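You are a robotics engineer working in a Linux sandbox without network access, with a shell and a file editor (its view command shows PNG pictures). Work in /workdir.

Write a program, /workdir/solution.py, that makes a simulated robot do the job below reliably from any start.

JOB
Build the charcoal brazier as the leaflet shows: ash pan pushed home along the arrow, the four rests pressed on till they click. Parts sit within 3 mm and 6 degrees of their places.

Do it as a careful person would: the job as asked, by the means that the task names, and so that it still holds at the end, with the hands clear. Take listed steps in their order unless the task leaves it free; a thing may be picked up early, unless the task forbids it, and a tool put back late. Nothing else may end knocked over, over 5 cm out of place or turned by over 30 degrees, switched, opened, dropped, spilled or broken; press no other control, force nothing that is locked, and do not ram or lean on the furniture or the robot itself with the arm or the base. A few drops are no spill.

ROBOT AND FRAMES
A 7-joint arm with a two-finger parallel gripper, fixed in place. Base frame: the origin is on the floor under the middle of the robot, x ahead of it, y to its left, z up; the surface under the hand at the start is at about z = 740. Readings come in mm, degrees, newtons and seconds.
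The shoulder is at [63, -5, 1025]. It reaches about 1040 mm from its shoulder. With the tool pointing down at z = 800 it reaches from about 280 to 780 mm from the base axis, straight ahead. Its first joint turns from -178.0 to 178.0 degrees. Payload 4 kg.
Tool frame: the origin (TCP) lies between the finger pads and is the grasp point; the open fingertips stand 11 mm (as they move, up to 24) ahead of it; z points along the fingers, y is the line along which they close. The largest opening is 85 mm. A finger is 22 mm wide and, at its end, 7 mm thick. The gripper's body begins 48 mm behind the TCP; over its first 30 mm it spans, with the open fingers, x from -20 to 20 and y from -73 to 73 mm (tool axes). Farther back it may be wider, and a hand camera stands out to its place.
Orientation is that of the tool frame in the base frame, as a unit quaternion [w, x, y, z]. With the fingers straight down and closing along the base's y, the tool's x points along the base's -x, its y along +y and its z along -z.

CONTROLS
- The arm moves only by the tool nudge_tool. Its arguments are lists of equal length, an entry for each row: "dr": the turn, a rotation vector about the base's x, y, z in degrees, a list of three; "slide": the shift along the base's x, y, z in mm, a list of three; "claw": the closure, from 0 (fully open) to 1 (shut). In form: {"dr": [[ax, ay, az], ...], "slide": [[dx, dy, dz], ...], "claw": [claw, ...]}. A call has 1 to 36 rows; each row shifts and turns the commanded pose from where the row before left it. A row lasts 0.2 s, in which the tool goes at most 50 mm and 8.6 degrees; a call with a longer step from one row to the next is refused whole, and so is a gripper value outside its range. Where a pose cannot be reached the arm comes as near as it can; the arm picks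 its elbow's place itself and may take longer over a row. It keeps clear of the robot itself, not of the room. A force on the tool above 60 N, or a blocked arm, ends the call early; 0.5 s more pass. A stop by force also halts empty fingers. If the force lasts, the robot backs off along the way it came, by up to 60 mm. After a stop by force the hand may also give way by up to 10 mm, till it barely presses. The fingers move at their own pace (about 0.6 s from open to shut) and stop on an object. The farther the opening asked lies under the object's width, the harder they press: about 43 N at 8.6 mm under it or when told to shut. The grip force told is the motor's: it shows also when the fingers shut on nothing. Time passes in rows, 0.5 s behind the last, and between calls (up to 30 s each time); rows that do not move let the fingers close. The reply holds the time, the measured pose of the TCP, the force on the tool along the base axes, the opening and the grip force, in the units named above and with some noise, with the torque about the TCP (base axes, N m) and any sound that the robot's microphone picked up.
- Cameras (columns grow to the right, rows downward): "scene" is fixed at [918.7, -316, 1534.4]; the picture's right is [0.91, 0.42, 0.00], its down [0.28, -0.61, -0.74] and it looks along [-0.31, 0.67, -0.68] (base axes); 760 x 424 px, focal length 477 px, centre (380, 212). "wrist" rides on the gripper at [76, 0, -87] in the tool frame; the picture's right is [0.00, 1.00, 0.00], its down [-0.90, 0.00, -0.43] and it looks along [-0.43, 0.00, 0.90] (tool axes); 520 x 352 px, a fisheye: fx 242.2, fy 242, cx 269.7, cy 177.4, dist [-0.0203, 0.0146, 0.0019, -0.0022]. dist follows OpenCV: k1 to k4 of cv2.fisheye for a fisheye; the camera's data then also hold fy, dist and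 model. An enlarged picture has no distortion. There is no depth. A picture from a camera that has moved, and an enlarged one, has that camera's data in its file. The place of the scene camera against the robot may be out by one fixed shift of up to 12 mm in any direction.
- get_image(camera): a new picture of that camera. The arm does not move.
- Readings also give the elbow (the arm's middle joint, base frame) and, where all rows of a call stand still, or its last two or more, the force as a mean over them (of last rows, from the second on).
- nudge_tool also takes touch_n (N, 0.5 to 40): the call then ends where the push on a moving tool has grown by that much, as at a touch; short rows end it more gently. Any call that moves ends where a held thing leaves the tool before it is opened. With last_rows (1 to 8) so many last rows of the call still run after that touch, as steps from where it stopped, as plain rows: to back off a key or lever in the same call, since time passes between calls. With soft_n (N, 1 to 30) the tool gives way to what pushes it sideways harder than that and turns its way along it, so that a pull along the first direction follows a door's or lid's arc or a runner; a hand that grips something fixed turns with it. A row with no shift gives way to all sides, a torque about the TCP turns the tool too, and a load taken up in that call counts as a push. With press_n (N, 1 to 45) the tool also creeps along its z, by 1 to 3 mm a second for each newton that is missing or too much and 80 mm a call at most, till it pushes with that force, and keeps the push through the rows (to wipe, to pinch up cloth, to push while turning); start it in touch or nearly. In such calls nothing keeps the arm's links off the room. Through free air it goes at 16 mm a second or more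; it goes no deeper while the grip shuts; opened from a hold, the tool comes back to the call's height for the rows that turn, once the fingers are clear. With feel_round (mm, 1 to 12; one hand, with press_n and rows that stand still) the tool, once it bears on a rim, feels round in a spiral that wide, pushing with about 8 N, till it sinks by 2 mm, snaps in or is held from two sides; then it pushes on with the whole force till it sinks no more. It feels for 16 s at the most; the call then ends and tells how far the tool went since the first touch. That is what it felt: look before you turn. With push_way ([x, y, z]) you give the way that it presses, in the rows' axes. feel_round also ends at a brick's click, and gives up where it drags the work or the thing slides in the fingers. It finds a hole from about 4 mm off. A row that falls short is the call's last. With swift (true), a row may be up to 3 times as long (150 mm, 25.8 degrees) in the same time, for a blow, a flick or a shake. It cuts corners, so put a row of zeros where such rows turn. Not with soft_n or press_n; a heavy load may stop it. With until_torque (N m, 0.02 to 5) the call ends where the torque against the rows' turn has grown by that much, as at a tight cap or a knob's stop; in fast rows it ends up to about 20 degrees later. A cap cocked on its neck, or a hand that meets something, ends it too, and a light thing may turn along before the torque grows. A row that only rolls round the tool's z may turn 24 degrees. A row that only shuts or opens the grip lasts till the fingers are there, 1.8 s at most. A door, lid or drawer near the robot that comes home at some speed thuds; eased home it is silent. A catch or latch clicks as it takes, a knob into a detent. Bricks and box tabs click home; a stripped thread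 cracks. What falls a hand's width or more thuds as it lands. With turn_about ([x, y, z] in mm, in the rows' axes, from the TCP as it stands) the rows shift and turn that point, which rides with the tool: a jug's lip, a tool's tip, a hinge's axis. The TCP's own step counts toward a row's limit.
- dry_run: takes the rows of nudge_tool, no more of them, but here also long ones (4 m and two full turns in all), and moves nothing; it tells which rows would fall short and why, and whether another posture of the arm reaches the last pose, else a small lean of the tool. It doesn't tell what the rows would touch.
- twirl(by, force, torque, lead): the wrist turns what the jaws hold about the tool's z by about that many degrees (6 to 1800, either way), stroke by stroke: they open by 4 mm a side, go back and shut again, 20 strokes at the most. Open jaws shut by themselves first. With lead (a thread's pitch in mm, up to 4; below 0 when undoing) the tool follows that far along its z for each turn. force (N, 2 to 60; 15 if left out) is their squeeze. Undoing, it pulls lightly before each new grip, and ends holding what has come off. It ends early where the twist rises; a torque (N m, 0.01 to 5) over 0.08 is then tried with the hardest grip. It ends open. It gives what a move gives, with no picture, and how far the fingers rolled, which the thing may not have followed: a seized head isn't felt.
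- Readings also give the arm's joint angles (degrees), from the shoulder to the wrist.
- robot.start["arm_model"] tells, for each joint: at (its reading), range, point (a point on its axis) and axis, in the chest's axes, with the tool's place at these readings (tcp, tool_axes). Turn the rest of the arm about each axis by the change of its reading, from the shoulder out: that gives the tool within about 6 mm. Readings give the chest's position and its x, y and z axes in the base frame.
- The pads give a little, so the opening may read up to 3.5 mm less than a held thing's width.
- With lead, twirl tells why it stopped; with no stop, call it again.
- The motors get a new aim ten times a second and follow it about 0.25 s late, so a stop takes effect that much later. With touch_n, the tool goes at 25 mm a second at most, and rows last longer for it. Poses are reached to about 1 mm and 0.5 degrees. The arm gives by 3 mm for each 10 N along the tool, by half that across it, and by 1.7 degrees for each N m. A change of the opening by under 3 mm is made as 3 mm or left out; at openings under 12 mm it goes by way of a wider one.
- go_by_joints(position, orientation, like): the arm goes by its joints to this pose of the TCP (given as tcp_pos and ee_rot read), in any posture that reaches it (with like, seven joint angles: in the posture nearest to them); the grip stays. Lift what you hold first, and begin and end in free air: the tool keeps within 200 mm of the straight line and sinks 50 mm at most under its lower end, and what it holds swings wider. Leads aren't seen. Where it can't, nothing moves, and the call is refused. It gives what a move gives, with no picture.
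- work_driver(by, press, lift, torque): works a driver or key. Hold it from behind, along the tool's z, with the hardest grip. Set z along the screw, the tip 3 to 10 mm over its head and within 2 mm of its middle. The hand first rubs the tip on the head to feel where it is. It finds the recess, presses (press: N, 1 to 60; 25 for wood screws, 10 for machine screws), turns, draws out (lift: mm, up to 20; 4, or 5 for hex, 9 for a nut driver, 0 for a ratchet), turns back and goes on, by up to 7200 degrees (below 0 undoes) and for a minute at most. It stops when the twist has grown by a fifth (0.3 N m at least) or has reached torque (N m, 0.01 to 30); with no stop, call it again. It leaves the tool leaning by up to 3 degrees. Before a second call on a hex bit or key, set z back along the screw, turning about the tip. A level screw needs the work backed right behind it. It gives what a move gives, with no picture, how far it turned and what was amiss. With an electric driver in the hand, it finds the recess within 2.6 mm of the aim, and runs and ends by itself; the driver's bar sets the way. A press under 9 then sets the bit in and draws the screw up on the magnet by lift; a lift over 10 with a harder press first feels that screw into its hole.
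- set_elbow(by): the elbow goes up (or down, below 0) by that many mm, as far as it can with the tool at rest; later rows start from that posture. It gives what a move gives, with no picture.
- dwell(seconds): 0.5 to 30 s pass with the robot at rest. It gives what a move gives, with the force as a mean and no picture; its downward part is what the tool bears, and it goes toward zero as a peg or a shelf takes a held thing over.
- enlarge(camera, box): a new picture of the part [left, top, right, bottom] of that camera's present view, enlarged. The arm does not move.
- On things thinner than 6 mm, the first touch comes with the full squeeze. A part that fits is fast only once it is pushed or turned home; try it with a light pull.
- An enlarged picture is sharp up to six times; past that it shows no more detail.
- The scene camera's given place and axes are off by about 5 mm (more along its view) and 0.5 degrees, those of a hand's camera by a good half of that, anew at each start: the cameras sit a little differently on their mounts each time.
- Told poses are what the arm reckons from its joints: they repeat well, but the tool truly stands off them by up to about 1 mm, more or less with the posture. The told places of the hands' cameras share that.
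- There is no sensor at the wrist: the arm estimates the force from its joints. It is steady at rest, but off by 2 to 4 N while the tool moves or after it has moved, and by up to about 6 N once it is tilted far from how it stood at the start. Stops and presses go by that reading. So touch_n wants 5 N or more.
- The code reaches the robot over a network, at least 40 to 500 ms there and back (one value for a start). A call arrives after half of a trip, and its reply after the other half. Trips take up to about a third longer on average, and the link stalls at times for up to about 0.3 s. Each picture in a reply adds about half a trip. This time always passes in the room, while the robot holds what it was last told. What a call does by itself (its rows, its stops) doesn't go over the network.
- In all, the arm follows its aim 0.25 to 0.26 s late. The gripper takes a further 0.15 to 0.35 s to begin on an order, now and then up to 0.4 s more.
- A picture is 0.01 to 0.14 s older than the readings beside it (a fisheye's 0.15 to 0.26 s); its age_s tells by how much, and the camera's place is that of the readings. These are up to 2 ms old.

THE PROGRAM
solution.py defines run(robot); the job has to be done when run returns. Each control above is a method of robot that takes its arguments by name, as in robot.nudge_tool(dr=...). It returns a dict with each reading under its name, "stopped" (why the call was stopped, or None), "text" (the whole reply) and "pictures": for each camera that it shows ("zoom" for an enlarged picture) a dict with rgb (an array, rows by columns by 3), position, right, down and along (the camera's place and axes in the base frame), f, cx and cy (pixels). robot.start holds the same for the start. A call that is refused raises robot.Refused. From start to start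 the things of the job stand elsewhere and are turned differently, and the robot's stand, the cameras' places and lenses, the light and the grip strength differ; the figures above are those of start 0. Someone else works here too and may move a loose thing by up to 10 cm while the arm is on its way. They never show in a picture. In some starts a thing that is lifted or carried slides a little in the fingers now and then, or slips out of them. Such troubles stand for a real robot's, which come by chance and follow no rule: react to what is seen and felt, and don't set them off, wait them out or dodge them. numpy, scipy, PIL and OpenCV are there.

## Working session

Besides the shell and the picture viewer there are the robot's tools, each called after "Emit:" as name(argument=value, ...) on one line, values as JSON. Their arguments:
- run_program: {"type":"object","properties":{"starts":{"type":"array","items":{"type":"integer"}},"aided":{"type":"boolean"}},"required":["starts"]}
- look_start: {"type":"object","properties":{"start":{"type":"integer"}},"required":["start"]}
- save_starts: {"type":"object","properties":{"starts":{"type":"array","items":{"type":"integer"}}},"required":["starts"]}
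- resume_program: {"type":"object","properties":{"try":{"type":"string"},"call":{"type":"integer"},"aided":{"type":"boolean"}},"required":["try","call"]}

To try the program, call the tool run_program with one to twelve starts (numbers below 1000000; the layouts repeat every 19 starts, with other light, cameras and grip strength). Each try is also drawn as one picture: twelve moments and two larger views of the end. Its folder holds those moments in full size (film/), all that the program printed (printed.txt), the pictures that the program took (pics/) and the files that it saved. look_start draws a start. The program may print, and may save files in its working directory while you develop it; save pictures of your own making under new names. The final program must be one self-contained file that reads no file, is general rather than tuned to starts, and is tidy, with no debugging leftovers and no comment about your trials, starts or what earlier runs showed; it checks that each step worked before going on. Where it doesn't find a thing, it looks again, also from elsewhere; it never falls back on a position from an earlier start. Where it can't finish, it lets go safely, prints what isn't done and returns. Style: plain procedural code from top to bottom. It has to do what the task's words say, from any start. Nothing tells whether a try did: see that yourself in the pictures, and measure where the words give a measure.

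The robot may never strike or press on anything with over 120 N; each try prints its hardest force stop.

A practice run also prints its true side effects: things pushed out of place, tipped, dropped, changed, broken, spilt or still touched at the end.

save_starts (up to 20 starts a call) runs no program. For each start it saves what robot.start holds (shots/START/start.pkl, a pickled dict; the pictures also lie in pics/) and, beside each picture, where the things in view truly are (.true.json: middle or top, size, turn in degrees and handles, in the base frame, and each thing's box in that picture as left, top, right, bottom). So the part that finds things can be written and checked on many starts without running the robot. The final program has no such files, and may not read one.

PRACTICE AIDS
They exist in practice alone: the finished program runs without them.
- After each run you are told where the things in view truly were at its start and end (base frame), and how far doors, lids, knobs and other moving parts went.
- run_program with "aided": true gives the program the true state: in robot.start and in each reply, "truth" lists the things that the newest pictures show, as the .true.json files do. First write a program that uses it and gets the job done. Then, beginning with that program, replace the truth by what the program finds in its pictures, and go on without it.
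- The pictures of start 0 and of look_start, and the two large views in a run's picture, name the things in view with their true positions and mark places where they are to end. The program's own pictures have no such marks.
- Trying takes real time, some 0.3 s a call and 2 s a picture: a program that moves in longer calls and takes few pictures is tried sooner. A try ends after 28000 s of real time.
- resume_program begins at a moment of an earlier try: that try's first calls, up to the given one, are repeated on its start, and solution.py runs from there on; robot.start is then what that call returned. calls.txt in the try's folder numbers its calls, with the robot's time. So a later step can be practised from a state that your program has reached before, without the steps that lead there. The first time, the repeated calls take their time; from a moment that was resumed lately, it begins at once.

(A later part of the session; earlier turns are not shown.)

```bash
cd /workdir; cat dev/p0*.py dev/p1*.py dev/p2*.py
```

```text
"""Builds the charcoal brazier in the order of its leaflet.

The hand camera finds the parts by their edges and colours. Each part is looked at before it is
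gripped, measured again in the fingers, lowered into its place with a force guard, and checked there.
Lengths are in mm and angles in degrees. A part's origin lies under its middle; the frame's arrow
points along its +y.
"""
from functools import lru_cache
from itertools import product
from types import SimpleNamespace

import cv2
import numpy as np
from scipy.spatial import ConvexHull
from scipy.spatial.transform import Rotation

TABLE = 740.0
SHOULDER = np.array([60.0, 0.0, 1025.0])
WRIST = 309.5       # from the TCP back to the wrist joint
UPPER_ARM, FOREARM = 421.0, 314.0
REACH = 715.0       # from the shoulder to the wrist joint
ROW_TIME = 0.2
GRID = 3.0          # cell of the top views that are searched for parts
WHOLE_TABLE = (520, 170), (740, 980)    # middle and half size of the area that is searched

S = SimpleNamespace()   # what is known about the robot and the things on the table


class Thing(SimpleNamespace):
    """A thing on the table. No two are the same, even if they look it."""
    __eq__, __ne__, __hash__ = object.__eq__, object.__ne__, object.__hash__


class Trouble(Exception):
    """A step has not gone as planned."""


# ---------------------------------------------------------------- poses (4 x 4 matrices, mm and degrees)

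def unit(v):
    v = np.asarray(v, float)
    return v / (np.linalg.norm(v, axis=-1, keepdims=True) + 1e-12)


def pose(p=(0, 0, 0), turn=(0, 0, 0)):
    T = np.eye(4)
    T[:3, :3] = Rotation.from_rotvec(np.asarray(turn, float), degrees=True).as_matrix()
    T[:3, 3] = p
    return T


def flat(x, y, z, yaw=0.0):
    return pose((x, y, z), (0, 0, yaw))


def from_axes(p, x, y, z):
    T = np.eye(4)
    T[:3] = np.column_stack([x, y, z, p])
    return T


def inv(T):
    return np.linalg.inv(T)


def put(T, p):
    return np.asarray(p, float) @ T[:3, :3].T + T[:3, 3]


def shifted(T, d):
    T = T.copy()
    T[:3, 3] += d
    return T


def raised(T, height):
    return shifted(T, (0, 0, height))


def turn_of(T):
    return Rotation.from_matrix(T[:3, :3]).as_rotvec(degrees=True)


def yaw_of(T):
    return np.degrees(np.arctan2(T[1, 0] - T[0, 1], T[0, 0] + T[1, 1]))


def tilt_of(T):
    return np.degrees(np.arccos(np.clip(T[2, 2], -1, 1)))


def apart(A, B):
    """Distance and angle between two poses."""
    D = inv(A) @ B
    return np.linalg.norm(D[:3, 3]), np.linalg.norm(turn_of(D))


def wrap(a, period=360.0):
    return (a + period / 2) % period - period / 2


def heading(a):
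    return np.array([np.cos(np.radians(a)), np.sin(np.radians(a)), 0.0])


def bearing(v):
    return np.degrees(np.arctan2(v[..., 1], v[..., 0]))


def ramp(v, zero, one):
    return np.clip((v - zero) / (one - zero), 0, 1)


# ---------------------------------------------------------------- shapes: edges to match, colours, convex solids

def box(xs, ys, zs):
    return np.array([(x, y, z) for x in xs for y in ys for z in zs], float)


def rect(xs, ys, z):
    return np.array([(xs[0], ys[0], z), (xs[1], ys[0], z), (xs[1], ys[1], z), (xs[0], ys[1], z)], float)


def square(half, z):
    return rect((-half, half), (-half, half), z)


def circle(centre, r, axis=2, n=16):
    a = np.arange(n) * 2 * np.pi / n
    return np.asarray(centre, float) + r * np.roll(np.c_[np.cos(a), np.sin(a), 0 * a], axis + 1, 1)


def along(a, b, step):
    """Points spread evenly between a and b."""
    a, b = np.asarray(a, float), np.asarray(b, float)
    n = max(1, int(np.linalg.norm(b - a) / step + 0.4))
    return a + (b - a) * (np.arange(n)[:, None] + 0.5) / n


def around(corners, step):
    return np.vstack([along(a, b, step) for a, b in zip(corners, np.roll(corners, -1, 0))])


def shape():
    none = np.zeros((0, 3))
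    return SimpleNamespace(points=none, ways=none, radii=np.zeros(0), paints=[], solids=[], hulls=[], skin=none)


def add_edge(m, points, ways, radius=0.0):
    m.points = np.vstack([m.points, points])
    m.ways = np.vstack([m.ways, np.broadcast_to(unit(ways), points.shape)])
    m.radii = np.r_[m.radii, np.broadcast_to(radius, len(points))]


def add_line(m, corners, step=4.0):
    for a, b in zip(corners, corners[1:]):
        add_edge(m, along(a, b, step), np.subtract(b, a))


def add_loop(m, corners, step=4.0):
    add_line(m, [*corners, corners[0]], step)


def add_ring(m, centre, r, axis=2, n=16):
    points = circle(centre, r, axis, n)
    add_edge(m, points, np.cross(np.eye(3)[axis], points - centre))


def add_skin(m, points):
    m.skin = np.vstack([m.skin, points])
    m.low, m.high = m.skin.min(0), m.skin.max(0)
    m.bounds = box(*zip(m.low, m.high))


def add_solid(m, *corners):
    """Adds the corners' hull as planes, and points along its edges as the shape's skin."""
    corners = np.vstack(corners).astype(float)
    hull = ConvexHull(corners)
    m.solids.append(np.unique(hull.equations.round(4), axis=0))
    m.hulls.append(corners)
    skin = [corners]
    for face, (ends, others) in enumerate(zip(hull.simplices, hull.neighbors)):
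        for k, other in enumerate(others):
            a, b = corners[np.delete(ends, k)]
            if other > face and np.linalg.norm(a - b) > 12 and hull.equations[face, :3] @ hull.equations[other, :3] < 0.99:
                skin.append(along(a, b, 10))
    add_skin(m, np.vstack(skin))


def add_rod(m, a, b, r, step=2.0):
    for side in (-r, r):
        add_edge(m, along(a, b, step), np.subtract(b, a), side)
    axis = int(np.argmax(abs(np.subtract(b, a))))
    add_solid(m, circle(a, r, axis, 8), circle(b, r, axis, 8))


def add_slab(m, xs, ys, zs, step=4.0):
    for z in zs:
        add_loop(m, rect(xs, ys, z), step)
    add_solid(m, box(xs, ys, zs))


def add_paint(m, what, weight, points):
    """Marks points that show a colour (or, for a number, an edge at that angle); a weight below 0 means they don't."""
    m.paints.append((what, weight, np.asarray(points, float)))


def add_shape(m, part, T):
    add_edge(m, put(T, part.points), part.ways @ T[:3, :3].T, part.radii)
    m.solids += [planes @ inv(T) for planes in part.solids]
    m.hulls += [put(T, corners) for corners in part.hulls]
    add_skin(m, put(T, part.skin))


def hidden(points, eye, solids):
    """Which points have one of the solids between them and the eye."""
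    out = np.zeros(len(points), bool)
    for planes in solids:
        a = points @ planes[:, :3].T + planes[:, 3] + 0.25
        b = planes[:, :3] @ eye + planes[:, 3] + 0.25
        t = a / np.where(abs(a - b) < 1e-9, 1e-9, a - b)
        enter = np.where(a > 0, t, 0).max(1)
        leave = np.where(b > 0, t, 1).min(1)
        out |= (enter < leave) & ~((a > 0) & (b > 0)).any(1)
    return out


def touching(a, A, b, B, margin):
    """Whether shape a at pose A and shape b at pose B come within about margin of each other."""
    pairs = (a, b, inv(B) @ A), (b, a, inv(A) @ B)
    for m, other, D in pairs:
        bounds = put(D, m.bounds)
        if (bounds.min(0) > other.high + margin).any() or (bounds.max(0) < other.low - margin).any():
            return False
    for m, other, D in pairs:
        points = put(D, m.skin)
        points = points[((points > other.low - margin) & (points < other.high + margin)).all(1)]
        if len(points) and any(((points @ planes[:, :3].T + planes[:, 3]).max(1) < margin).any() for planes in other.solids):
            return True
    return False


# ---------------------------------------------------------------- the things of the job

QUARTERS = [flat(0, 0, 0, a) for a in (0, 90, 180, 270)]
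LEANS = (0, 12, -12, 24, -24, 36, -36)
SLOTS = [flat(0, y, 8) for y in (-60, -20, 20, 60)]


def pin_shape():
    m = shape()
    add_rod(m, (0, 0, 110), (0, 0, 122), 3, 1.5)
    add_ring(m, (0, 0, 126), 1.3, 2, 6)
    return m


def frame_shape():
    m = shape()
    add_slab(m, (-90, 90), (-90, 90), (12, 18), 5)
    add_loop(m, [(0, -23, 18), (21, -57, 18), (0, -46, 18), (-21, -57, 18)], 2.5)
    add_loop(m, rect((-51, 51), (50, 54), 30))
    for x in (-51.3, -45.3, 45.3, 51.3):
        add_line(m, [(x, -45, 24), (x, 48, 24)])
    for R in QUARTERS:
        add_shape(m, pin_shape(), R @ flat(75, 75, 0))
        add_solid(m, put(R, box((69, 81), (69, 81), (0, 102))), put(R, box((72, 78), (72, 78), (108,))))
        add_solid(m, put(R, box((61, 69), (71, 79), (18, 108))))
        add_solid(m, put(R, box((71, 79), (61, 69), (18, 108))))
        for x, y in ((81, 69), (81, 81), (69, 81)):
            add_line(m, put(R, [(x, y, 25), (x, y, 100)]), 7)
    add_paint(m, "yellow", 0.5, [(0, -34, 18), (0, -40, 18), (-7, -43, 18), (7, -43, 18)])
    add_paint(m, "dark", 0.3, np.vstack([box((-28, 0, 28), (-10, 10, 30), (18,)), around(square(78, 18), 32)]))
    return m


def panel_shape():
    m = shape()
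    for y in (-1, 1):
        add_line(m, [(-68, y, 4), (-68, y, 86), (-64, y, 90), (64, y, 90), (68, y, 86), (68, y, 4)], 3)
    for x, z in ((-68, 86), (-64, 90), (64, 90), (68, 86), (-68, 4), (68, 4)):
        add_line(m, [(x, -0.6, z), (x, 0.6, z)], 0.3)
    add_solid(m, box((-68, 68), (-1, 1), (4, 86)), box((-64, 64), (-1, 1), (0, 90)))
    return m


def rack_shape(full):
    m = shape()
    add_slab(m, (-78, 78), (-74.3, 74.3), (0, 28))
    for slot in SLOTS:
        for x, y, z in box((-74, 74), (-1.85, 1.85), (20,)):
            add_line(m, put(slot, [(x - 4, y, z), (x + 4, y, z)]), 2)
        if full:
            add_shape(m, panel_shape(), slot @ pose(turn=(-1.3 * np.sign(slot[1, 3]), 0, 0)))
    add_paint(m, "wood", -0.3, box((-72, -40, 0, 40, 72), (-68, -40, 0, 40, 68), (28,)))
    add_paint(m, "dark", -0.3, box((-72, 72), (-68, -40, 0, 40, 68), (28,)))
    add_paint(m, "wood", 0.3, around(square(100, 0), 40))
    add_paint(m, "red", 0.4, box((-50, -20, 20, 50), (-62, 62), (78,)))
    return m


def pan_shape():
    m = shape()
    add_slab(m, (-44, 44), (-48, 76.5), (0, 24))
    add_loop(m, rect((-41.4, 41.4), (-45.4, 73.9), 24))
    add_slab(m, (-53, 53), (-51.7, -49), (0, 35))
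    for x in (-53, 53):
        add_line(m, [(x, -51.7, 0), (x, -51.7, 35)])
    add_rod(m, (0, -62, 19), (0, -74, 19), 12)
    add_ring(m, (0, -76.5, 19), 11, 1)
    add_paint(m, "pale", 0.4, box((-25, 0, 25), (-28, 0, 28, 56), (12,)))
    add_paint(m, "wood", -0.15, box((-5, 5), (-63, -70), (27,)))
    add_paint(m, "pale", -0.3, around(rect((-62, 62), (-64, 94), 12), 40))
    add_paint(m, 90, 0.2, box((-12, 12), (-62, -67, -72), (19,)))
    return m


def bowl_shape():
    m = shape()
    for half, z in ((88, 52), (88, 49), (62, 52), (31, 3)):
        add_loop(m, square(half, z))
    for R in QUARTERS:
        add_ring(m, put(R, (75, 75, 52)), 4.3, 2, 12)
        add_solid(m, put(R, box((62, 88), (-88, 88), (49, 52))))
        add_solid(m, put(R, box((62, 65), (-62, 62), (49,))), put(R, box((39, 42), (-39, 39), (0,))))
    for R in QUARTERS[::2]:
        add_loop(m, put(R, rect((84, 88), (-22, 22), 70)), 2)
        add_solid(m, put(R, box((84, 88), (-22, 22), (52, 70))))
        for x, y, z in put(R, rect((84, 88), (-22, 22), 52)):
            add_line(m, [(x, y, z), (x, y, 70)], 3)
    add_paint(m, "dark", 0.4, np.vstack([around(square(76, 52), 30), around(square(50, 28), 33)]))
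    add_paint(m, "dark", -0.3, around(square(108, 52), 36))
    return m


def grate_shape():
    m = shape()
    add_slab(m, (-38, 38), (-38, 38), (0, 6), 3)
    for k in range(-3, 3):
        add_loop(m, rect((11.7 * k + 3, 11.7 * k + 8.7), (-32, 32), 6))
    add_rod(m, (0, 0, 8), (0, 0, 32), 8, 3)
    add_ring(m, (0, 0, 32), 8, 2, 20)
    add_paint(m, "wood", -0.3, box((-30, -10, 10, 30), (-30, -10, 10, 30), (6,)))
    add_paint(m, "wood", 0.3, around(square(52, 0), 26))
    return m


def rest_shape():
    m = shape()
    for r, z, n in ((13, 0, 32), (12.9, 21.3, 40), (4.9, 21.3, 14), (5, 27.6, 16), (2.3, 30.7, 8)):
        add_ring(m, (0, 0, z), r, 2, n)
    add_rod(m, (0, 0, 0), (0, 0, 21.2), 12.9, 4)
    add_rod(m, (0, 0, 21.3), (0, 0, 27.5), 4.9, 3)
    add_paint(m, "yellow", 1.5, circle((0, 0, 22), 7, 2, 12))
    add_paint(m, "yellow", -1.5, circle((0, 0, 22), 18, 2, 16))
    add_paint(m, "wood", 0.3, circle((0, 0, 0), 32, 2, 16))
    return m


def griddle_shape():
    m = shape()
    for r, z in ((99, 0), (99, 12), (97, 12)):
        add_ring(m, (0, 0, z), r, 2, 80)
    add_solid(m, circle((0, 0, 0), 99, 2, 32), circle((0, 0, 12), 99, 2, 32))
    for x in (-1, 1):
        add_rod(m, (97.3 * x, -17, 36.3), (97.3 * x, 17, 36.3), 3, 1.5)
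        for y in (-22, 22):
            add_rod(m, (94.3 * x, y, 14), (96.7 * x, y, 31), 3)
    add_paint(m, "dark", 0.4, np.vstack([circle((0, 0, 6), r, 2, 12) for r in (20, 55, 85)]))
    add_paint(m, "dark", -0.3, circle((0, 0, 6), 116, 2, 20))
    add_paint(m, "pale", 0.2, box((-97.3, 97.3), (-15, -5, 5, 15), (36,)))
    return m


def leaflet_shape():
    m = shape()
    add_loop(m, [(-210, -96, 2), (210, -96, 2), (210, 38, 265), (-210, 38, 265)], 8)
    add_solid(m, box((-210, 210), (-96, 96), (0,)), box((-210, 210), (38,), (265,)))
    slope = [(0, -96 + 0.506 * z, z) for z in (12, 48, 96, 144)]
    add_paint(m, "pale", 0.5, [np.add(p, (x, 0, 0)) for p in slope for x in (-202, -120, -40, 40, 120, 202)])
    add_paint(m, "pale", -0.3, [np.add(p, (x, 0, 0)) for p in slope[:3] for x in (-220, 220)])
    add_paint(m, "wood", 0.3, along((-210, -108, 0), (210, -108, 0), 40))
    return m


@lru_cache(None)
def finger_shape(gap):
    """The fingers and their links in the tool's axes, for an opening in whole mm."""
    m = shape()
    g, tip = gap / 2, fingertip(gap)
    for s in (-1, 1):
        add_solid(m, box((-11, 11), (s * g, s * (g + 7)), (tip - 38, tip)))
        add_solid(m, box((-8, 8), (s * (g + 7), s * (g + 12)), (tip - 6,)),
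                  box((-13.5, 13.5), (s * (g + 1), s * (g + 24)), (tip - 38, tip - 54)))
        add_solid(m, box((-19.5, 19.5), (s * g, s * (g + 18)), (tip - 46,)), box((-19.5, 19.5), (s * 6, s * 22), (-85,)))
        add_solid(m, box((-13.5, 13.5), (s * (g + 12), s * (g + 30)), (tip - 40, tip - 54)),
                  box((-13.5, 13.5), (s * 52, s * (68 + gap / 12)), (-62, -85)))
    add_solid(m, box((-20, 20), (-30, 30), (-48, -80)))
    return m


@lru_cache(None)
def hand_shape(gap):
    """The fingers with the gripper's body, the camera and the wrist."""
    m = shape()
    add_shape(m, finger_shape(gap), np.eye(4))
    add_solid(m, box((-38, 38), (-42, 42), (-78, -150)))
    add_solid(m, box((64, 96), (-14, 14), (-80, -115)))
    add_solid(m, box((30, 75), (-48, 48), (-140, -180)))
    add_solid(m, circle((0, 0, -150), 48, 2, 8), circle((0, 0, -WRIST - 50), 48, 2, 8))
    return m


def fingertip(gap):
    """How far the fingertips stand ahead of the TCP."""
    return 24 - 13 * (min(gap, 85) / 85) ** 2.2


SHAPES = {"frame": frame_shape(), "rack": rack_shape(False), "wall": panel_shape(), "front": panel_shape(),
          "pan": pan_shape(), "bowl": bowl_shape(), "grate": grate_shape(), "rest": rest_shape(),
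          "griddle": griddle_shape(), "leaflet": leaflet_shape()}
# The least turn after which a thing looks the same (0: any turn).
PERIOD = {"frame": 360, "rack": 180, "wall": 180, "front": 180, "pan": 360, "bowl": 180, "grate": 180,
          "rest": 0, "griddle": 180, "leaflet": 360}
# What it takes to believe in a thing: the score of its search, and the share of its edges that show.
LEAST_SCORE = {"frame": 0.3, "rack": 0.4, "pan": 0.7, "bowl": 0.6, "grate": 0.7, "rest": 0.9, "griddle": 0.7, "leaflet": 0.7}
LEAST_SHARE = {"frame": 0.35, "rack": 0.25, "wall": 0.25, "front": 0.25, "pan": 0.35, "bowl": 0.35, "grate": 0.35,
               "rest": 0.25, "griddle": 0.35, "leaflet": 0.1}

# The leaflet's steps: each part with its place on the frame.
STEPS = [("wall", flat(0, 75, 18)), ("wall", flat(-75, 0, 18, 90)), ("wall", flat(75, 0, 18, 90)),
         ("front", flat(0, -75, 18)), ("pan", flat(0, -27, 18)), ("bowl", flat(0, 0, 60)), ("grate", flat(0, 0, 63)),
         *[("rest", R @ flat(75, 75, 112)) for R in QUARTERS], ("griddle", flat(0, 0, 134))]
# The pan is carried from the first of these places to the last, and pushed from there by its knob.
PAN_WAY = [flat(0, y, 21) for y in (-162, -120, -79)]


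def tool_at(p, yaw, lean=0.0):
    """Tool pose with the camera's side towards yaw and the fingers down, leaning towards that side."""
    return flat(*p, yaw) @ pose(turn=(0, -lean, 0)) @ np.diag([1.0, -1.0, -1.0, 1.0])


def pinches(p, floor, yaws, width, opening, copies=QUARTERS[:1], leans=LEANS, lifts=True, roll=0.0, cost=0.0):
    """Grips round the point p of a part, with the fingertips no lower than floor."""
    grips = []
    for R, yaw, lean in product(copies, yaws, leans):
        cos, sin, _ = heading(abs(lean))
        depth = (p[2] - floor - 11 * sin) / cos - fingertip(width)
        T = R @ pose(p, (0, roll, 0)) @ tool_at((0, 0, 0), yaw, lean) @ pose((0, 0, depth))
        grips.append(SimpleNamespace(pose=T, width=width, opening=opening, lean=abs(lean), lifts=lifts,
                                     cost=cost + (lean / 16) ** 2 + 0.4 * (lean < 0)))
    return grips


ANY_WAY = range(0, 360, 30)
GRIPS = {"frame": pinches((75, 71, 97), 85, (0, 180), 20, 44, QUARTERS, lifts=False)
                  + pinches((71, 75, 97), 85, (90, 270), 20, 44, QUARTERS, lifts=False),
         "wall": pinches((0, 0, 75), 60, (0, 180), 2, 22),
         "front": pinches((0, 0, 75), 60, (0, 180), 2, 22),
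         "pan": [grip for x in (42.7, -42.7)
                 for grip in pinches((x, -22, 16), 6.5, (90, 270), 3, 22, leans=(0, 8, -8, 16, -16, 26, -26))],
         "bowl": pinches((86, 0, 62), 54, (90, 270), 4, 24, QUARTERS[::2])
                 + pinches((86, 0, 62), 54, (0, 180), 44, 62, QUARTERS[::2], (*LEANS, 46, -46), False),
         "grate": pinches((0, 0, 20), 9, ANY_WAY, 16, 38),
         "rest": pinches((0, 0, 13), 3.5, ANY_WAY, 26, 44) + pinches((0, 0, 15), 8, range(5, 360, 10), 26, 36, cost=2),
         "griddle": pinches((95.4, 16, 27), 14.5, (90, 270), 6, 26, QUARTERS[::2], roll=6)
                    + pinches((95.4, -16, 27), 14.5, (90, 270), 6, 26, QUARTERS[::2], roll=6)
                    + pinches((95.4, 0, 27), 15, (0, 180), 50, 68, QUARTERS[::2], (*LEANS, 46, -46), False)}
# Poses of the shut fingers against the pan's knob.
PUSHES = [tool_at((0, -76.5, 17), 90 * side, lean * side) @ pose((-11 * side, 0, -24))
          for lean in (12, 24, 3) for side in (1, -1)]
```

```bash
cd /workdir; cat dev/p3*.py dev/p4*.py
```

```text
# ---------------------------------------------------------------- pictures

def mount_of(shot, tool):
    """The camera's pose in the tool's axes, as it is told."""
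    u, _, v = np.linalg.svd(np.column_stack([shot["right"], shot["down"], shot["along"]]))
    return inv(tool) @ from_axes(shot["position"], *(u @ v).T)


def fisheye(points, tool):
    """Where points lie in the hand camera's own picture."""
    q = put(inv(tool @ S.mount), points)
    r = np.hypot(q[:, 0], q[:, 1]) + 1e-9
    a = np.minimum(np.arctan2(r, q[:, 2]), 1.5)
    a = a * np.polyval([*S.lens["dist"][::-1], 1], a * a)
    return q[:, :2] * (a / r)[:, None] * (S.lens["f"], S.lens["fy"]) + (S.lens["cx"], S.lens["cy"])


def picture(points):
    """An enlarged picture of the hand camera that takes in the points as far as it can."""
    note(S.robot.dwell(seconds=0.5))
    uv = fisheye(points, S.tool)
    first = np.array([60, 0])
    last = np.array(S.lens["rgb"].shape[1::-1]) - first
    low = np.clip(np.minimum(uv.min(0) - 8, uv.mean(0) - 100), first, last - 200)
    high = np.clip(uv.max(0) + 8, low + 200, last)
    return view_of(S.robot.enlarge(camera="wrist", box=[int(v) for v in (*low, *high)])["pictures"]["zoom"])


def view_of(shot):
    rgb = shot["rgb"].astype(np.float32)
    view = SimpleNamespace(tool=S.tool, f=shot["f"], centre=np.array([shot["cx"], shot["cy"]]),
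                           size=np.array(rgb.shape[1::-1]), hand=finger_shape(round(S.gap)),
                           tone=cv2.GaussianBlur(16 * np.sqrt(rgb + 4), (0, 0), 0.6), colours=colours(rgb))
    covered = np.zeros(rgb.shape[:2], np.uint8)
    for corners in view.hand.hulls:
        uv, depth = project(view, put(S.tool, corners))
        cv2.fillConvexPoly(covered, cv2.convexHull(uv[depth > 1].astype(np.int32)), 1)
    view.free = 1 - cv2.dilate(covered, np.ones((9, 9))).astype(np.float32)
    return view


def colours(rgb):
    """How well each pixel fits each colour, from -1 to 1. Brightness is judged against the table's wood."""
    r, g, b = np.moveaxis(cv2.GaussianBlur(rgb, (0, 0), 0.7), 2, 0)
    warmth, hue = (r - b) / (r + 20), (g - b) / np.maximum(r - b, 10)
    wooden = ramp(warmth, 0.28, 0.4) * ramp(hue, 0.15, 0.3)
    table = wooden > 0.9
    light = (r + g) / (np.median((r + g)[table]) if table.sum() > 2000 else 380)
    fits = {"wood": wooden * ramp(light, 0.5, 0.75), "dark": ramp(light, 0.7, 0.5),
            "pale": ramp(warmth, 0.25, 0.12) * ramp(light, 0.55, 0.75),
            "red": ramp(warmth, 0.3, 0.42) * ramp(hue, 0.36, 0.22),
            "yellow": 0.5 + ramp(warmth, 0.15, 0.35) * (ramp(hue, 0.25, 0.85) - 0.5)}
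    return {name: (2 * share - 1).astype(np.float32) for name, share in fits.items()}


def camera(view):
    return view.tool @ S.mount


def project(view, points):
    q = put(inv(camera(view)), points)
    return q[..., :2] / np.maximum(q[..., 2:], 1) * view.f + view.centre, q[..., 2]


def sample(image, uv):
    uv = uv.astype(np.float32)
    return cv2.remap(image, uv[..., 0], uv[..., 1], cv2.INTER_LINEAR)


# ---------------------------------------------------------------- finding a thing on the table

def top_view(views, centre, half):
    """A part of the table as seen from straight above.

    Its layer(z, what) maps, at the height z, a colour or the strength of edges that run at some angle.
    """
    low, high = np.subtract(centre, half), np.add(centre, half)
    x, y = np.meshgrid(np.arange(low[0], high[0], GRID), np.arange(low[1], high[1], GRID))

    @lru_cache(None)
    def level(z):
        points = np.dstack([x, y, 0 * x + TABLE + z])
        sums, total = 0, 1e-6
        for view in views:
            uv, depth = project(view, points)
            eye = camera(view)[:3, 3]
            seen = cv2.erode(sample(view.free, uv) * (depth > 1), np.ones((3, 3))) > 0.99
            weight = (seen * ((eye[2] - TABLE) ** 2 / ((points - eye) ** 2).sum(2)) ** 3).astype(np.float32)
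            tone = sample(cv2.GaussianBlur(view.tone, (0, 0), 0.3 * GRID * view.f / (eye[2] - TABLE)), uv)
            gx, gy = cv2.Sobel(tone, -1, 1, 0, ksize=1), cv2.Sobel(tone, -1, 0, 1, ksize=1)
            xx, yy, xy = (cv2.GaussianBlur((a * b).sum(2), (0, 0), 0.6) for a, b in ((gx, gx), (gy, gy), (gx, gy)))
            layers = [(yy - xx) / (xx + yy + 900), -2 * xy / (xx + yy + 900)]
            sums = sums + weight * np.array(layers + [sample(image, uv) for image in view.colours.values()])
            total = total + weight
        return dict(zip(["cos", "sin", *views[0].colours], sums / (total + 0.003)))

    @lru_cache(None)
    def layer(z, what):
        if isinstance(what, str):
            return level(z)[what]
        cos, sin = heading(2 * what)[:2].astype(np.float32)
        return level(z)["cos"] * cos + level(z)["sin"] * sin

    return SimpleNamespace(layer=layer, low=low, size=x.shape)


def search(kind, m, top):
    """The poses on the table at which a shape matches a top view, the best first, each with its score."""
    level = (abs(m.ways[:, 2]) < 0.1) & (m.radii == 0) & ~hidden(m.points, np.array([0, 0, 500]), m.solids)
    keep = np.flatnonzero(level)[::max(1, level.sum() // 110)]
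    marks = [(p, bearing(way), 1 / len(keep)) for p, way in zip(m.points[keep], m.ways[keep])]
    marks += [(p, colour, weight / len(points)) for colour, weight, points in m.paints for p in points]
    radius = max(np.hypot(*p[:2]) for p, _, _ in marks)
    pad = int(radius / GRID) + 2
    rows, columns = top.size
    best = np.full((rows - 2 * pad, columns - 2 * pad), -9, np.float32)
    yaws = np.zeros_like(best)
    for yaw in np.linspace(0, PERIOD[kind], int(np.radians(PERIOD[kind]) * radius / 9) + 1, endpoint=False):
        score = np.zeros_like(best)
        cells = pad + np.rint(put(flat(0, 0, 0, yaw), [p for p, _, _ in marks]) / GRID).astype(int)
        for (p, what, weight), (u, v, _) in zip(marks, cells):
            image = top.layer(6 * round(p[2] / 6), what if isinstance(what, str) else 15 * round((what + yaw) / 15) % 180)
            cv2.scaleAdd(image[v:v + len(best), u:u + best.shape[1]], weight, score, score)
        yaws[score > best] = yaw
        best = np.maximum(best, score)
    peaks = np.argwhere(best == cv2.dilate(best, np.ones((9, 9))))
    peaks = sorted(peaks, key=lambda cell: -best[tuple(cell)])[:30]
    return [(float(best[v, u]), flat(*(top.low + GRID * (pad + np.array([u, v]))), TABLE, yaws[v, u])) for v, u in peaks]


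# ---------------------------------------------------------------- fitting a shape's edges to pictures

def edge_profiles(m, T, view, blinds, width):
    """For each visible edge point: its place, how its picture shifts as it moves, and the edges across it."""
    eye = camera(view)[:3, 3]
    ways = m.ways @ T[:3, :3].T
    points = put(T, m.points)
    points += m.radii[:, None] * unit(np.cross(ways, points - eye))
    uv, depth = project(view, points)
    keep = (depth > 15) & (uv > 4).all(1) & (uv < view.size - 5).all(1)
    keep &= np.linalg.norm(np.cross(ways, unit(points - eye)), axis=1) > 0.15
    for other, B in [(m, T), (view.hand, view.tool), *blinds]:
        keep[keep] = ~hidden(put(inv(B), points[keep]), put(inv(B), eye), other.solids)
    points, ways, uv = points[keep], ways[keep], uv[keep]
    offsets = np.arange(-width - 1, width + 1.1, 0.5)
    if not keep.any():
        return points, points, np.zeros((0, len(offsets) - 4))
    tangent = unit(project(view, points + 0.1 * ways)[0] - uv)
    normal = tangent[:, ::-1] * (-1, 1)
    pull = np.column_stack([((project(view, points + 0.1 * d)[0] - uv) * normal).sum(1) * 10 for d in np.eye(3)])
    across = uv[:, None] + offsets[:, None] * normal[:, None]
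    tone = sum(cv2.remap(view.tone, *np.moveaxis(across + k * tangent[:, None], 2, 0).astype(np.float32),
                         cv2.INTER_LINEAR, borderMode=cv2.BORDER_REPLICATE) for k in (-1.5, 0, 1.5)) / 3
    return points, pull, np.linalg.norm(tone[:, 3:-1] - tone[:, 1:-3], axis=2)


def levers(points, pull, A):
    """How far edge points shift in their picture for shifts along, and turns about, the axes of A."""
    return np.hstack([pull @ A[:3, :3], np.radians(np.cross(points - A[:3, 3], pull) @ A[:3, :3])])


def best_overlay(J, profiles, spread):
    """The change of pose that lays most edge points on edges, by a narrowing random search."""
    random = np.random.default_rng(0)
    strength = (profiles / (profiles + 15)).astype(np.float32)
    strength -= cv2.blur(strength, (15, 1))
    count, middle = len(J), (profiles.shape[1] - 1) / 2
    mean, cover = np.zeros(len(spread)), np.diag(spread ** 2)
    for blur in (3, 2.5, 2, 1.5, 1, 1, 0.7):
        tries = random.multivariate_normal(mean, cover, 1200)
        cells = np.clip(np.rint(2 * tries @ J.T + middle), 0, 2 * middle).astype(int)
        score = cv2.GaussianBlur(strength, (13, 1), blur)[np.arange(count), cells].mean(1)
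        elite = tries[np.argsort(-score + 0.002 * ((tries / spread) ** 2).sum(1))[:30]]
        mean, cover = elite[:8].mean(0), 1.5 * np.cov(elite.T) + np.diag((0.01 * spread) ** 2)
    return mean


def nearest_edges(profiles):
    """Offset of the sharpest edge near the middle of each profile, and how much it counts."""
    offsets = (np.arange(profiles.shape[1]) - (profiles.shape[1] - 1) / 2) / 2
    a, b, c = profiles[:, :-2], profiles[:, 1:-1], profiles[:, 2:]
    peak = (b > a) & (b >= c) & (b > 3.5)
    k = np.argmax(peak * np.minimum(b, 30) * np.exp(-0.25 * offsets[1:-1] ** 2), axis=1)
    a, b, c, peak = (v[np.arange(len(k)), k] for v in (a, b, c, peak))
    return offsets[k + 1] + peak * 0.25 * (a - c) / np.minimum(a - 2 * b + c, -1e-6), peak * np.minimum(b / 15, 1)


def fit(m, T, views, spread, axes=None, blinds=(), trim=None):
    """The pose near T at which a shape's edges lie on those of the pictures, and the share of them that do.

    spread tells how far the pose may be off along and about the axes of a pose (its own, if none is given).
    With a spread for trim, the camera's place on the hand is corrected too.
    """
    axes = T if axes is None else axes
    spread = np.maximum(np.r_[spread, np.zeros(6) if trim is None else trim], 1e-3)
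    total = np.zeros(12)
    scale = max(view.f / np.linalg.norm(camera(view)[:3, 3] - put(T, m.points.mean(0))) for view in views)
    for width in (int(np.clip(2.5 * scale * spread[:3].max(), 20, 60)), 3, 3, 3):
        seen = [edge_profiles(m, T, view, blinds, width) for view in views]
        J = np.vstack([np.hstack([levers(points, pull, axes), -levers(points, pull, camera(view))])
                       for view, (points, pull, _) in zip(views, seen)])
        profiles = np.vstack([profile for _, _, profile in seen])
        if len(J) < 8:
            return T, 0.0
        if width > 3:
            step = best_overlay(J[::1 + len(J) // 500], profiles[::1 + len(J) // 500], spread)
        else:
            offsets, weights = nearest_edges(profiles)
            step = np.zeros(12)
            for _ in range(5):
                trust = weights / (1 + (offsets - J @ step) ** 2 / 1.5) ** 2 * min(1, 150 / len(J))
                step = np.linalg.solve(J.T @ (J * trust[:, None]) + np.diag(spread ** -2),
                                       J.T @ (trust * offsets) - total / spread ** 2)
        total += step
        T = axes @ pose(step[:3], step[3:6]) @ inv(axes) @ T
        if trim is not None:
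            S.mount = S.mount @ pose(step[6:9], step[9:])
    return T, float(np.mean(weights * (abs(offsets - J @ step) < 1.0)))


# ---------------------------------------------------------------- what the arm can reach, and what is in its way

def polar(T):
    """Azimuth and radius round the arm's base, height, the hand's twist against the azimuth, and its lean."""
    out = T[:3, 3] - SHOULDER
    upright = T @ np.diag([1.0, -1.0, -1.0, 1.0])
    yaw = yaw_of(upright)
    lean = turn_of(flat(0, 0, 0, -yaw) @ upright)
    return np.array([bearing(out), np.hypot(*out[:2]), T[2, 3], wrap(yaw - bearing(out)), *lean[:2]])


def unpolar(v):
    p = SHOULDER + v[1] * heading(v[0])
    return flat(p[0], p[1], v[2], v[0] + v[3]) @ pose(turn=(v[4], v[5], 0)) @ np.diag([1.0, -1.0, -1.0, 1.0])


def wrist_of(T):
    return T[..., :3, 3] - WRIST * T[..., :3, 2] - SHOULDER


def stretch(T):
    """How far the wrist is from the shoulder at tool poses; infinite where the arm can't take a pose."""
    x, y, z = np.moveaxis(wrist_of(T), -1, 0)
    out, span = np.hypot(x, y), np.sqrt(x * x + y * y + z * z)
    pitch = np.arctan2(z, out) - np.arccos(np.clip((span ** 2 + FOREARM ** 2 - UPPER_ARM ** 2) / (2 * span * FOREARM), -1, 1))
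    straight = (x * T[..., 0, 2] + y * T[..., 1, 2]) / out * np.cos(pitch) + T[..., 2, 2] * np.sin(pitch)
    off_base = np.linalg.norm(T[..., :2, 3] - SHOULDER[:2], axis=-1)
    return np.where((258 < span) & (span < REACH) & (out > 180) & (off_base > 225) & (straight > -0.4), span, np.inf)


def strain(tools):
    """How awkward rows of tool poses are; infinite if one is out of reach or twists the wrist too far."""
    tools = np.asarray(tools)
    twist = abs(wrap(bearing(tools[..., :3, 1]) + 90 - bearing(wrist_of(tools)))).max(-1)
    return np.maximum(0, stretch(tools).max(-1) - 680) / 20 + np.where(twist < 155, (twist / 130) ** 4, np.inf)


def others(*left_out):
    return [t for t in S.things if t is not S.held and t not in left_out]


def in_the_way(m, poses, things, margin):
    """The things that a shape comes too near at any of the poses."""
    return [t for t in things if any(touching(m, T, SHAPES[t.kind], t.pose, margin) for T in poses)]


def burden():
    """The hand and what it holds, as shapes with their poses in the tool's axes."""
    return [(hand_shape(round(S.gap)), np.eye(4))] + ([(SHAPES[S.held.kind], S.grip)] if S.held else [])


def headroom():
    """The height at which things are carried over all else but the leaflet."""
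    return max([put(t.pose, SHAPES[t.kind].bounds)[:, 2].max() for t in others() if t.kind != "leaflet"] + [TABLE + 126]) + 20


def overhead(T):
    lowest = min(put(T @ G, m.skin)[:, 2].min() for m, G in burden())
    return raised(T, max(0, headroom() - lowest))


def tucked(T):
    """The nearest pose, further in or out, that is within reach and clear of the leaflet."""
    outward = heading(bearing(T[:3, 3] - SHOULDER))
    tall = [t for t in S.things if t.kind == "leaflet"]
    for d in sorted(range(-400, 150, 8), key=abs):
        U = shifted(T, d * outward)
        if stretch(U) < np.inf and not any(in_the_way(m, [U @ G], tall, 12) for m, G in burden()):
            return U
    return T


# ---------------------------------------------------------------- moving the arm

def note(reply):
    w, x, y, z = reply["ee_rot"]
    S.reply = reply
    S.tool = pose(reply["tcp_pos"], Rotation.from_quat([x, y, z, w]).as_rotvec(degrees=True))
    S.gap = reply["finger_gap"]
    S.clicked = S.clicked or "snap" in str(reply.get("heard"))


def between(A, B, t):
    T = pose(turn=t * turn_of(B @ inv(A))) @ A
    T[:3, 3] = A[:3, 3] + t * (B[:3, 3] - A[:3, 3])
    return T


def follow(path, speed=200.0, **options):
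    """Moves the tool through the poses of path, easing in and out. Tells why it was stopped, if it was."""
    path = [S.tool] + list(path)
    steps = [apart(A, B) for A, B in zip(path, path[1:])]
    clock = np.r_[0, np.cumsum([max(d / speed, a / 40, 1e-6) for d, a in steps])] / ROW_TIME
    calls = int(np.ceil(clock[-1] / 29))
    span = clock[-1] / calls
    easing = [0.3, 0.65] if speed > 60 and span > 2 else []
    pace = np.array(easing + [1.0] * int(np.ceil(span - 2 * sum(easing))) + easing[::-1])
    for call in range(calls):
        last, slide, dr = S.tool, [], []
        for t in span * (call + np.cumsum(pace) / pace.sum()):
            k = min(np.searchsorted(clock, t) - 1, len(steps) - 1)
            T = between(path[k], path[k + 1], (t - clock[k]) / (clock[k + 1] - clock[k]))
            d, w = T[:3, 3] - last[:3, 3], turn_of(T @ inv(last))
            share = 1 / max(1, np.linalg.norm(d) / 49, np.linalg.norm(w) / 8.4)
            slide.append((d * share).tolist())
            dr.append((w * share).tolist())
            last = between(last, T, share)
        note(S.robot.nudge_tool(dr=dr, slide=slide, claw=[S.claw] * len(dr), **options))
        if S.held and S.gap < S.width - min(3, S.width / 2):
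            dropped()
        if S.reply["stopped"]:
            break
    return S.reply["stopped"]


def dropped():
    thing, S.held = S.held, None
    thing.pose = flat(*(S.tool @ S.grip)[:2, 3], TABLE, yaw_of(S.tool @ S.grip)) if thing.state != "racked" else thing.pose
    raise Trouble(f"the {thing.kind} has left the fingers")


def move(path, speed=200.0):
    stopped = follow(path, speed)
    if stopped:
        raise Trouble(f"a move was stopped: {stopped}")


def aim(T):
    """Takes out what is left of the way to a pose."""
    for _ in range(3):
        distance, angle = apart(S.tool, T)
        if distance < 0.35 and angle < 0.15:
            return
        move([T], 60)
    if distance > 3 or angle > 2:
        raise Trouble("a pose was not reached")


def rise():
    """Goes straight up till the hand and what it holds are above the things on the table."""
    height = overhead(S.tool)[2, 3] - S.tool[2, 3]
    if height > 3:
        move([tucked(raised(S.tool, h)) for h in np.linspace(0, height, int(height / 25) + 2)[1:]], 150)


def travel(goal):
    """Takes the hand up, round the arm's base and down to a pose."""
    rise()
    top = overhead(goal)
    a, b = polar(S.tool), polar(top)
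    wrist = S.reply["joint angles"][6]
    a[3] = wrist + wrap(a[3] - wrist)
    count = int(abs((b - a) / (5, 40, 40, 10, 10, 10)).max()) + 2
    move([tucked(overhead(unpolar(a + (b - a) * t))) for t in np.linspace(0, 1, count)[1:]], 230)
    height = top[2, 3] - goal[2, 3]
    if height > 3 or apart(S.tool, goal)[0] > 6:
        move([tucked(raised(goal, h)) for h in np.linspace(height, 0, int(height / 25) + 2)[1:-1]] + [goal], 120)


def feel(goal, force=13.0, speed=25.0):
    """Moves straight to a pose unless something is met, and tells how far short of it the tool has ended."""
    way = unit(goal[:3, 3] - S.tool[:3, 3])
    follow([goal], speed, touch_n=force)
    return float((goal[:3, 3] - S.tool[:3, 3]) @ way)


def jaws(gap):
    S.claw = float(np.clip(1 - gap / 85, 0, 1))
    note(S.robot.nudge_tool(dr=[[0, 0, 0]], slide=[[0, 0, 0]], claw=[S.claw]))
```

```bash
cd /workdir; cat dev/p5*.py dev/p6*.py
```

```text
# ---------------------------------------------------------------- knowing where the things are
# A thing is "fixed", "racked" (a panel in the rack), "loose" on the table, "astray" on the brazier, or "built".

def add_thing(kind, T, state):
    S.things.append(Thing(kind=kind, pose=T, state=state, site=None, stuck=False))
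    return S.things[-1]


def blinds(*left_out):
    held = [(SHAPES[S.held.kind], S.tool @ S.grip)] if S.held else []
    return held + [(SHAPES[t.kind], t.pose) for t in others(*left_out)]


def built():
    return [t for t in S.things if t.state == "built"]


def brazier():
    """The frame and all that is built on it, as one shape."""
    m = shape()
    add_shape(m, SHAPES["frame"], np.eye(4))
    for part in built():
        add_shape(m, SHAPES[part.kind], part.site)
    m.paints = [] if len(built()) > 4 else SHAPES["frame"].paints
    return m


def share_in_view(points, tool, covers):
    """The share of the points that the camera sees from a tool pose, past some shapes."""
    uv, eye = fisheye(points, tool), put(tool, S.mount[:3, 3])
    seen = (uv > (60, 0)).all(1) & (uv < np.array(S.lens["rgb"].shape[1::-1]) - (60, 0)).all(1)
    for m, T in [(finger_shape(round(S.gap)), tool), *covers]:
        seen[seen] = ~hidden(put(inv(T), points[seen]), put(inv(T), eye), m.solids)
    return seen.mean()


def look_from_above(p, radius, height, twist=None):
    """A picture of the table round p, taken with the fingers to one side of it."""
    az = bearing(p - SHOULDER)
    twist = np.clip(S.reply["joint angles"][6], -110, 110) if twist is None else twist
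    for back in range(0, 700, 20):
        T = pose(turn=-np.degrees(np.arctan2(back, height)) * heading(az + 90)) @ tool_at((0, 0, 0), az + twist, 10)
        T = shifted(T, (*p[:2], TABLE + height) - back * heading(az) - put(T, S.mount[:3, 3]))
        if stretch(T) < REACH - 10:
            break
    travel(tucked(overhead(T if back < 680 else tool_at((*p[:2], TABLE + height - 100), az + twist, 10))))
    return picture(np.vstack([circle((*p[:2], z), radius) for z in (TABLE, TABLE + 60)]))


def survey(twist, shift=0):
    """Pictures of all of the table that the arm can reach."""
    azimuths = sorted(np.arange(-48, 81, 32) + shift, reverse=bool(polar(S.tool)[0] > 16))
    return [look_from_above(SHOULDER + 590 * heading(az), 380, 500, twist) for az in azimuths]


def find(kind, views, top, known, m=None):
    """The pose at which a kind of thing shows best in a top view, apart from the known things; None if it doesn't show."""
    m = m or SHAPES[kind]
    covers = [(SHAPES[t.kind], t.pose) for t in known]
    results = []
    for score, T in search(kind, m, top):
        if len(results) == 3 or score < LEAST_SCORE[kind] or (results and score < results[0][1] - 0.3):
            break
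        foot = put(T, [(0, 0, -1), (0, 0, 2000)])
        if not any(hidden(put(inv(B), foot[:1]), put(inv(B), foot[1]), other.solids)[0] for other, B in covers):
            T, share = fit(m, T, views, (2, 2, 0, 0, 0, 3 * bool(PERIOD[kind])), blinds=covers)
            results.append((score + 2 * share, score, share, T))
    _, _, share, T = max(results, key=lambda result: result[0], default=(0, 0, 0, None))
    return T if share > LEAST_SHARE[kind] else None


def calibrate(frame_pose):
    """Finds how the camera really sits on the hand, from three looks at the frame. Gives the frame's pose."""
    side = np.sign(S.reply["joint angles"][6]) or 1
    views = [look_from_above(frame_pose[:3, 3], 140, height, twist * side)
             for twist, height in ((115, 300), (0, 350), (-115, 300))]
    T = find("frame", views, top_view(views, frame_pose[:2, 3], 270), [])
    if T is None:
        raise Trouble("the frame is not where it was seen")
    S.mount = mount_of(S.lens, S.home)
    T, _ = fit(SHAPES["frame"], T, views, (3, 3, 0, 0, 0, 2), trim=(3.5, 3.5, 3.5, 0.3, 0.3, 0.3))
    T, share = fit(SHAPES["frame"], T, views, (1, 1, 0, 0, 0, 0.5), trim=(1, 1, 1, 0.2, 0.2, 0.2))
    if share < 0.55:
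        raise Trouble("the looks at the frame don't agree")
    return T


def add_rack(T, views):
    """Adds the rack and its four panels, of which the reddest is the front."""
    S.rack = add_thing("rack", T, "fixed")
    redness = []
    for slot in SLOTS:
        points = put(T @ slot, box(range(-60, 61, 10), (0,), (70, 82)))
        redness.append(sum(sample(view.colours["red"] + 1, project(view, points[None])[0]).sum() for view in views))
    for k, slot in enumerate(SLOTS):
        add_thing("front" if k == np.argmax(redness) else "wall", T @ slot, "racked").site = slot


def take_stock():
    """Looks over the table till the frame and all the other things are found."""
    side = np.sign(S.reply["joint angles"][6]) or 1
    missing = ["bowl", "griddle", "pan", "rack", "grate", "rest", "rest", "rest", "rest", "leaflet"]
    for twist, shift in ((90 * side, 0), (-90 * side, 16), (0, -16)):
        views = survey(twist, shift)
        if not S.frame:
            T = find("frame", views, top_view(views, *WHOLE_TABLE), [])
            try:
                S.frame = T is not None and add_thing("frame", calibrate(T), "loose")
            except Trouble:
                continue
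        top = top_view(views, *WHOLE_TABLE)
        for kind in missing[:] if S.frame else []:
            T = find(kind, views, top, S.things, rack_shape(True) if kind == "rack" else None)
            if T is not None:
                missing.remove(kind)
                add_rack(T, views) if kind == "rack" else add_thing(kind, T, "fixed" if kind == "leaflet" else "loose")
        if S.frame and set(missing) <= {"leaflet"}:
            S.table = ConvexHull(np.vstack([footprint(t.kind, t.pose) for t in S.things])).equations
            return
    raise Trouble("not found: " + ", ".join(missing if S.frame else ["frame"]))


def footprint(kind, T):
    skin = SHAPES[kind].skin
    return put(T, skin[skin[:, 2] < 1])[:, :2]


def set_pose(thing, T):
    """Notes a thing's pose; the parts on the frame and the panels in the rack go with it."""
    thing.pose = T
    for t in S.things:
        if (thing is S.frame and t.state == "built") or (thing is S.rack and t.state == "racked"):
            t.pose = T @ t.site


def whole(thing):
    """A thing's shape, and the things that it is made of."""
    return (brazier(), [thing, *built()]) if thing is S.frame else (SHAPES[thing.kind], [thing])


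def confirm(thing, view):
    """Corrects a thing's pose by a picture. Tells whether it is still about there."""
    thing = S.rack if thing.state == "racked" else thing
    m, members = whole(thing)
    spread = (3, 3, 3, 3, 3, 3) if thing.state == "astray" else (3, 3, 0, 0, 0, 2 * bool(PERIOD[thing.kind]))
    T, share = fit(m, thing.pose, [view], spread, blinds=blinds(*members))
    if share > LEAST_SHARE[thing.kind] + 0.1:
        set_pose(thing, T)
    return share > LEAST_SHARE[thing.kind] + 0.1


def spot(thing, views, area):
    """Searches pictures for a thing on the table. Tells whether it was found."""
    m, members = whole(thing)
    T = find(thing.kind, views, top_view(views, *area), others(*members), m)
    if T is not None:
        period = PERIOD[thing.kind] or 1e-6
        set_pose(thing, flat(*T[:3, 3], yaw_of(thing.pose) + wrap(yaw_of(T) - yaw_of(thing.pose), period)))
    return T is not None


def surroundings(thing, radius):
    return thing.pose[:2, 3], radius + 40 + np.linalg.norm(SHAPES[thing.kind].bounds[:, :2], axis=1).max()


def seek(thing):
    """Looks for a thing that is not where it was: near there from two sides, then all over the table."""
    for twist in (None, -100 * (np.sign(S.reply["joint angles"][6]) or 1)):
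        if spot(thing, [look_from_above(thing.pose[:3, 3], 240, 420, twist)], surroundings(thing, 170)):
            return
    if not spot(thing, survey(90, 8), WHOLE_TABLE):
        raise Trouble(f"the {thing.kind} is not to be found")


def review(p, *needed):
    """Looks at the table round p, and brings what is known of the loose things there up to date."""
    view = look_from_above(p, 230, 380)
    lost = []
    for t in others():
        if t.state == "loose" and np.linalg.norm((t.pose[:3, 3] - p)[:2]) < 260:
            shown = share_in_view(put(t.pose, SHAPES[t.kind].points[::5]), S.tool, blinds(*whole(t)[1]))
            if (shown > 0.75 or t in needed) and not confirm(t, view):
                lost.append(t)
    for t in lost:
        if not spot(t, [view], surroundings(t, 130)):
            seek(t)


# ---------------------------------------------------------------- choosing grips and places

def way_to(kind, site, frame):
    """The poses through which a part comes to a site on the frame, from the last back to the first."""
    way = [frame @ P for P in PAN_WAY[::-1]] if kind == "pan" else [frame @ site]
    return way + [raised(way[-1], h) for h in (30, max(52, TABLE + 150 - way[-1][2, 3]))]


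def alike(kind, site):
    """The turns of a site that give the same result."""
    return [site @ flat(0, 0, 0, a) for a in range(0, 360, PERIOD[kind] or 30)]


def best_plan(thing, start, ways, lifting=True):
    """The best grip to take a thing at start and bring it along one of the ways, with the loose things in its way."""
    grips = [grip for grip in GRIPS[thing.kind] if grip.lifts == lifting]
    holds = np.array([grip.pose for grip in grips]).reshape(-1, 1, 4, 4)
    takes = np.array([raised(start, h) for h in (0, 25, 50, 90)]) @ holds
    brings = np.array(ways) @ holds[:, None]
    swing = abs(wrap(bearing(brings[:, :, 0, :3, 1]) - bearing(takes[:, :1, :3, 1])))
    costs = (strain(takes) + [grip.cost for grip in grips])[:, None] + strain(brings) + swing / 400
    near = others(*whole(thing)[1])
    beside = [t for t in near if ways[0][0][2, 3] < TABLE + 1 or not (t is S.frame or t.state in ("built", "astray"))]

    @lru_cache(None)
    def met_taking(g):
        return in_the_way(hand_shape(grips[g].opening), takes[g], near, 3.5)

    best = SimpleNamespace(cost=np.inf)
    for g, w in zip(*np.unravel_index(np.argsort(costs, axis=None), costs.shape)):
        if costs[g, w] >= best.cost:
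            break
        if not all(map(is_light, met_taking(g))) or costs[g, w] + 6 * len(met_taking(g)) >= best.cost:
            continue
        hand = hand_shape(grips[g].opening)
        met = met_taking(g) + in_the_way(hand, brings[g, w], near, 3.5)
        met += in_the_way(SHAPES[thing.kind], ways[w], beside, 7 if lifting else 11)
        blockers = list(dict.fromkeys(met))
        cost = costs[g, w] + 6 * len(blockers)
        if all(map(is_light, blockers)) and cost < best.cost and put(takes[g, 0], hand.skin)[:, 2].min() > TABLE + 2:
            sweep = [(hand, [*takes[g], *brings[g, w]]), (SHAPES[thing.kind], ways[w])]
            best = SimpleNamespace(cost=cost, grip=grips[g], way=ways[w], blockers=blockers, sweep=sweep)
    return best if best.cost < np.inf else None


def is_light(thing):
    return thing.state == "loose" and thing is not S.frame and not thing.stuck


def places_near(thing, turns):
    """Other poses on the table for a thing, the nearest first, each with the length of the move."""
    m, yaw = SHAPES[thing.kind], yaw_of(thing.pose)
    shifts = [np.zeros(3)] + [d * heading(a) for d in range(25, 400, 25) for a in range(0, 360, 15)]
    moves = [(np.linalg.norm(d) + abs(turn) * m.high[0] / 70, d, turn) for d in shifts for turn in turns]
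    for length, d, turn in sorted(moves, key=lambda option: option[0])[1:]:
        T = flat(*(thing.pose[:2, 3] + d[:2]), TABLE, yaw + turn)
        if (footprint(thing.kind, T) @ S.table[:, :2].T + S.table[:, 2]).max() < 5:
            yield length, T


def plan_shift(thing, goal):
    """How to bring a thing to another place on the table: lifted if it can be, else slid."""
    distance, angle = apart(thing.pose, goal)
    slide = [between(goal, thing.pose, t) for t in np.linspace(0, 1, int(distance / 25 + angle / 12) + 2)[:-1]]
    return (best_plan(thing, thing.pose, [[raised(goal, h) for h in (0, 30, 90)]])
            or best_plan(thing, thing.pose, [slide], lifting=False))


def plan_elsewhere(thing, suits):
    """How to bring a thing to the nearest free place that suits."""
    best = None
    for length, T in places_near(thing, (0, 45, -45, 90, -90) if PERIOD[thing.kind] else (0,)):
        if best and length > best.cost:
            break
        if not in_the_way(SHAPES[thing.kind], [T], others(thing), 25) and suits(T):
            plan = plan_shift(thing, T)
            if plan and (not best or length + 200 * len(plan.blockers) < best.cost):
                best, plan.cost = plan, length + 200 * len(plan.blockers)
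    if not best:
        thing.stuck = True
        raise Trouble(f"there is no better place for the {thing.kind}")
    return best


def workable(frame):
    """Whether every part can be put on the frame at this pose, clear of the rack and the leaflet."""
    fixed = [t for t in others() if t.state in ("fixed", "racked")]
    if in_the_way(SHAPES["pan"], [frame @ P for P in PAN_WAY], fixed, 8):
        return False
    if not any(push_fits(push, frame, fixed) for push in PUSHES):
        return False
    for kind, site in STEPS:
        way = way_to(kind, site, frame)
        grips = [grip for grip in GRIPS[kind] if grip.lifts and (grip.pose[1, 2] > 0.1 if kind == "pan" else grip.lean <= 24)]
        tools = np.array(way) @ np.array([grip.pose for grip in grips])[:, None]
        if all(in_the_way(hand_shape(grips[g].opening), tools[g], fixed, 6) for g in np.flatnonzero(strain(tools) < np.inf)):
            return False
    return True


def push_fits(push, frame, things):
    tools = [frame @ flat(0, y, z) @ push for y, z in ((-90, 80), (-90, 18), (-27, 18))]
    return strain(tools) < np.inf and not in_the_way(hand_shape(0), tools, things, 3.5)


def plan_frame():
    """How to slide the frame to the nearest pose at which it can be built on, with room for error."""
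    best, m = None, SHAPES["frame"]
    fixed = [t for t in others() if t.state in ("fixed", "racked")]
    light = [t for t in others() if is_light(t) and t.kind != "pan"]
    for length, T in places_near(S.frame, range(-180, 180, 15)):
        if best and length > best.cost:
            break
        outward = 12 * heading(bearing(T[:3, 3] - SHOULDER))
        if in_the_way(m, [T], fixed, 25) or not all(workable(shifted(T, outward) @ flat(0, 0, 0, a)) for a in (-6, 6)):
            continue
        plan = plan_shift(S.frame, T)
        if plan:
            pan_way = [T @ P for P in PAN_WAY]
            plan.blockers += [t for t in in_the_way(m, [T], light, 35) if t.kind == "rest" and t not in plan.blockers]
            later = in_the_way(SHAPES["pan"], pan_way, light, 10)
            plan.cost = length + sum(90 + 2 * SHAPES[t.kind].high[0] for t in plan.blockers + later)
            plan.sweep.append((SHAPES["pan"], pan_way))
            best = plan if not best or plan.cost < best.cost else best
    if not best:
        raise Trouble("there is no place where the frame can be built on")
    return best
```

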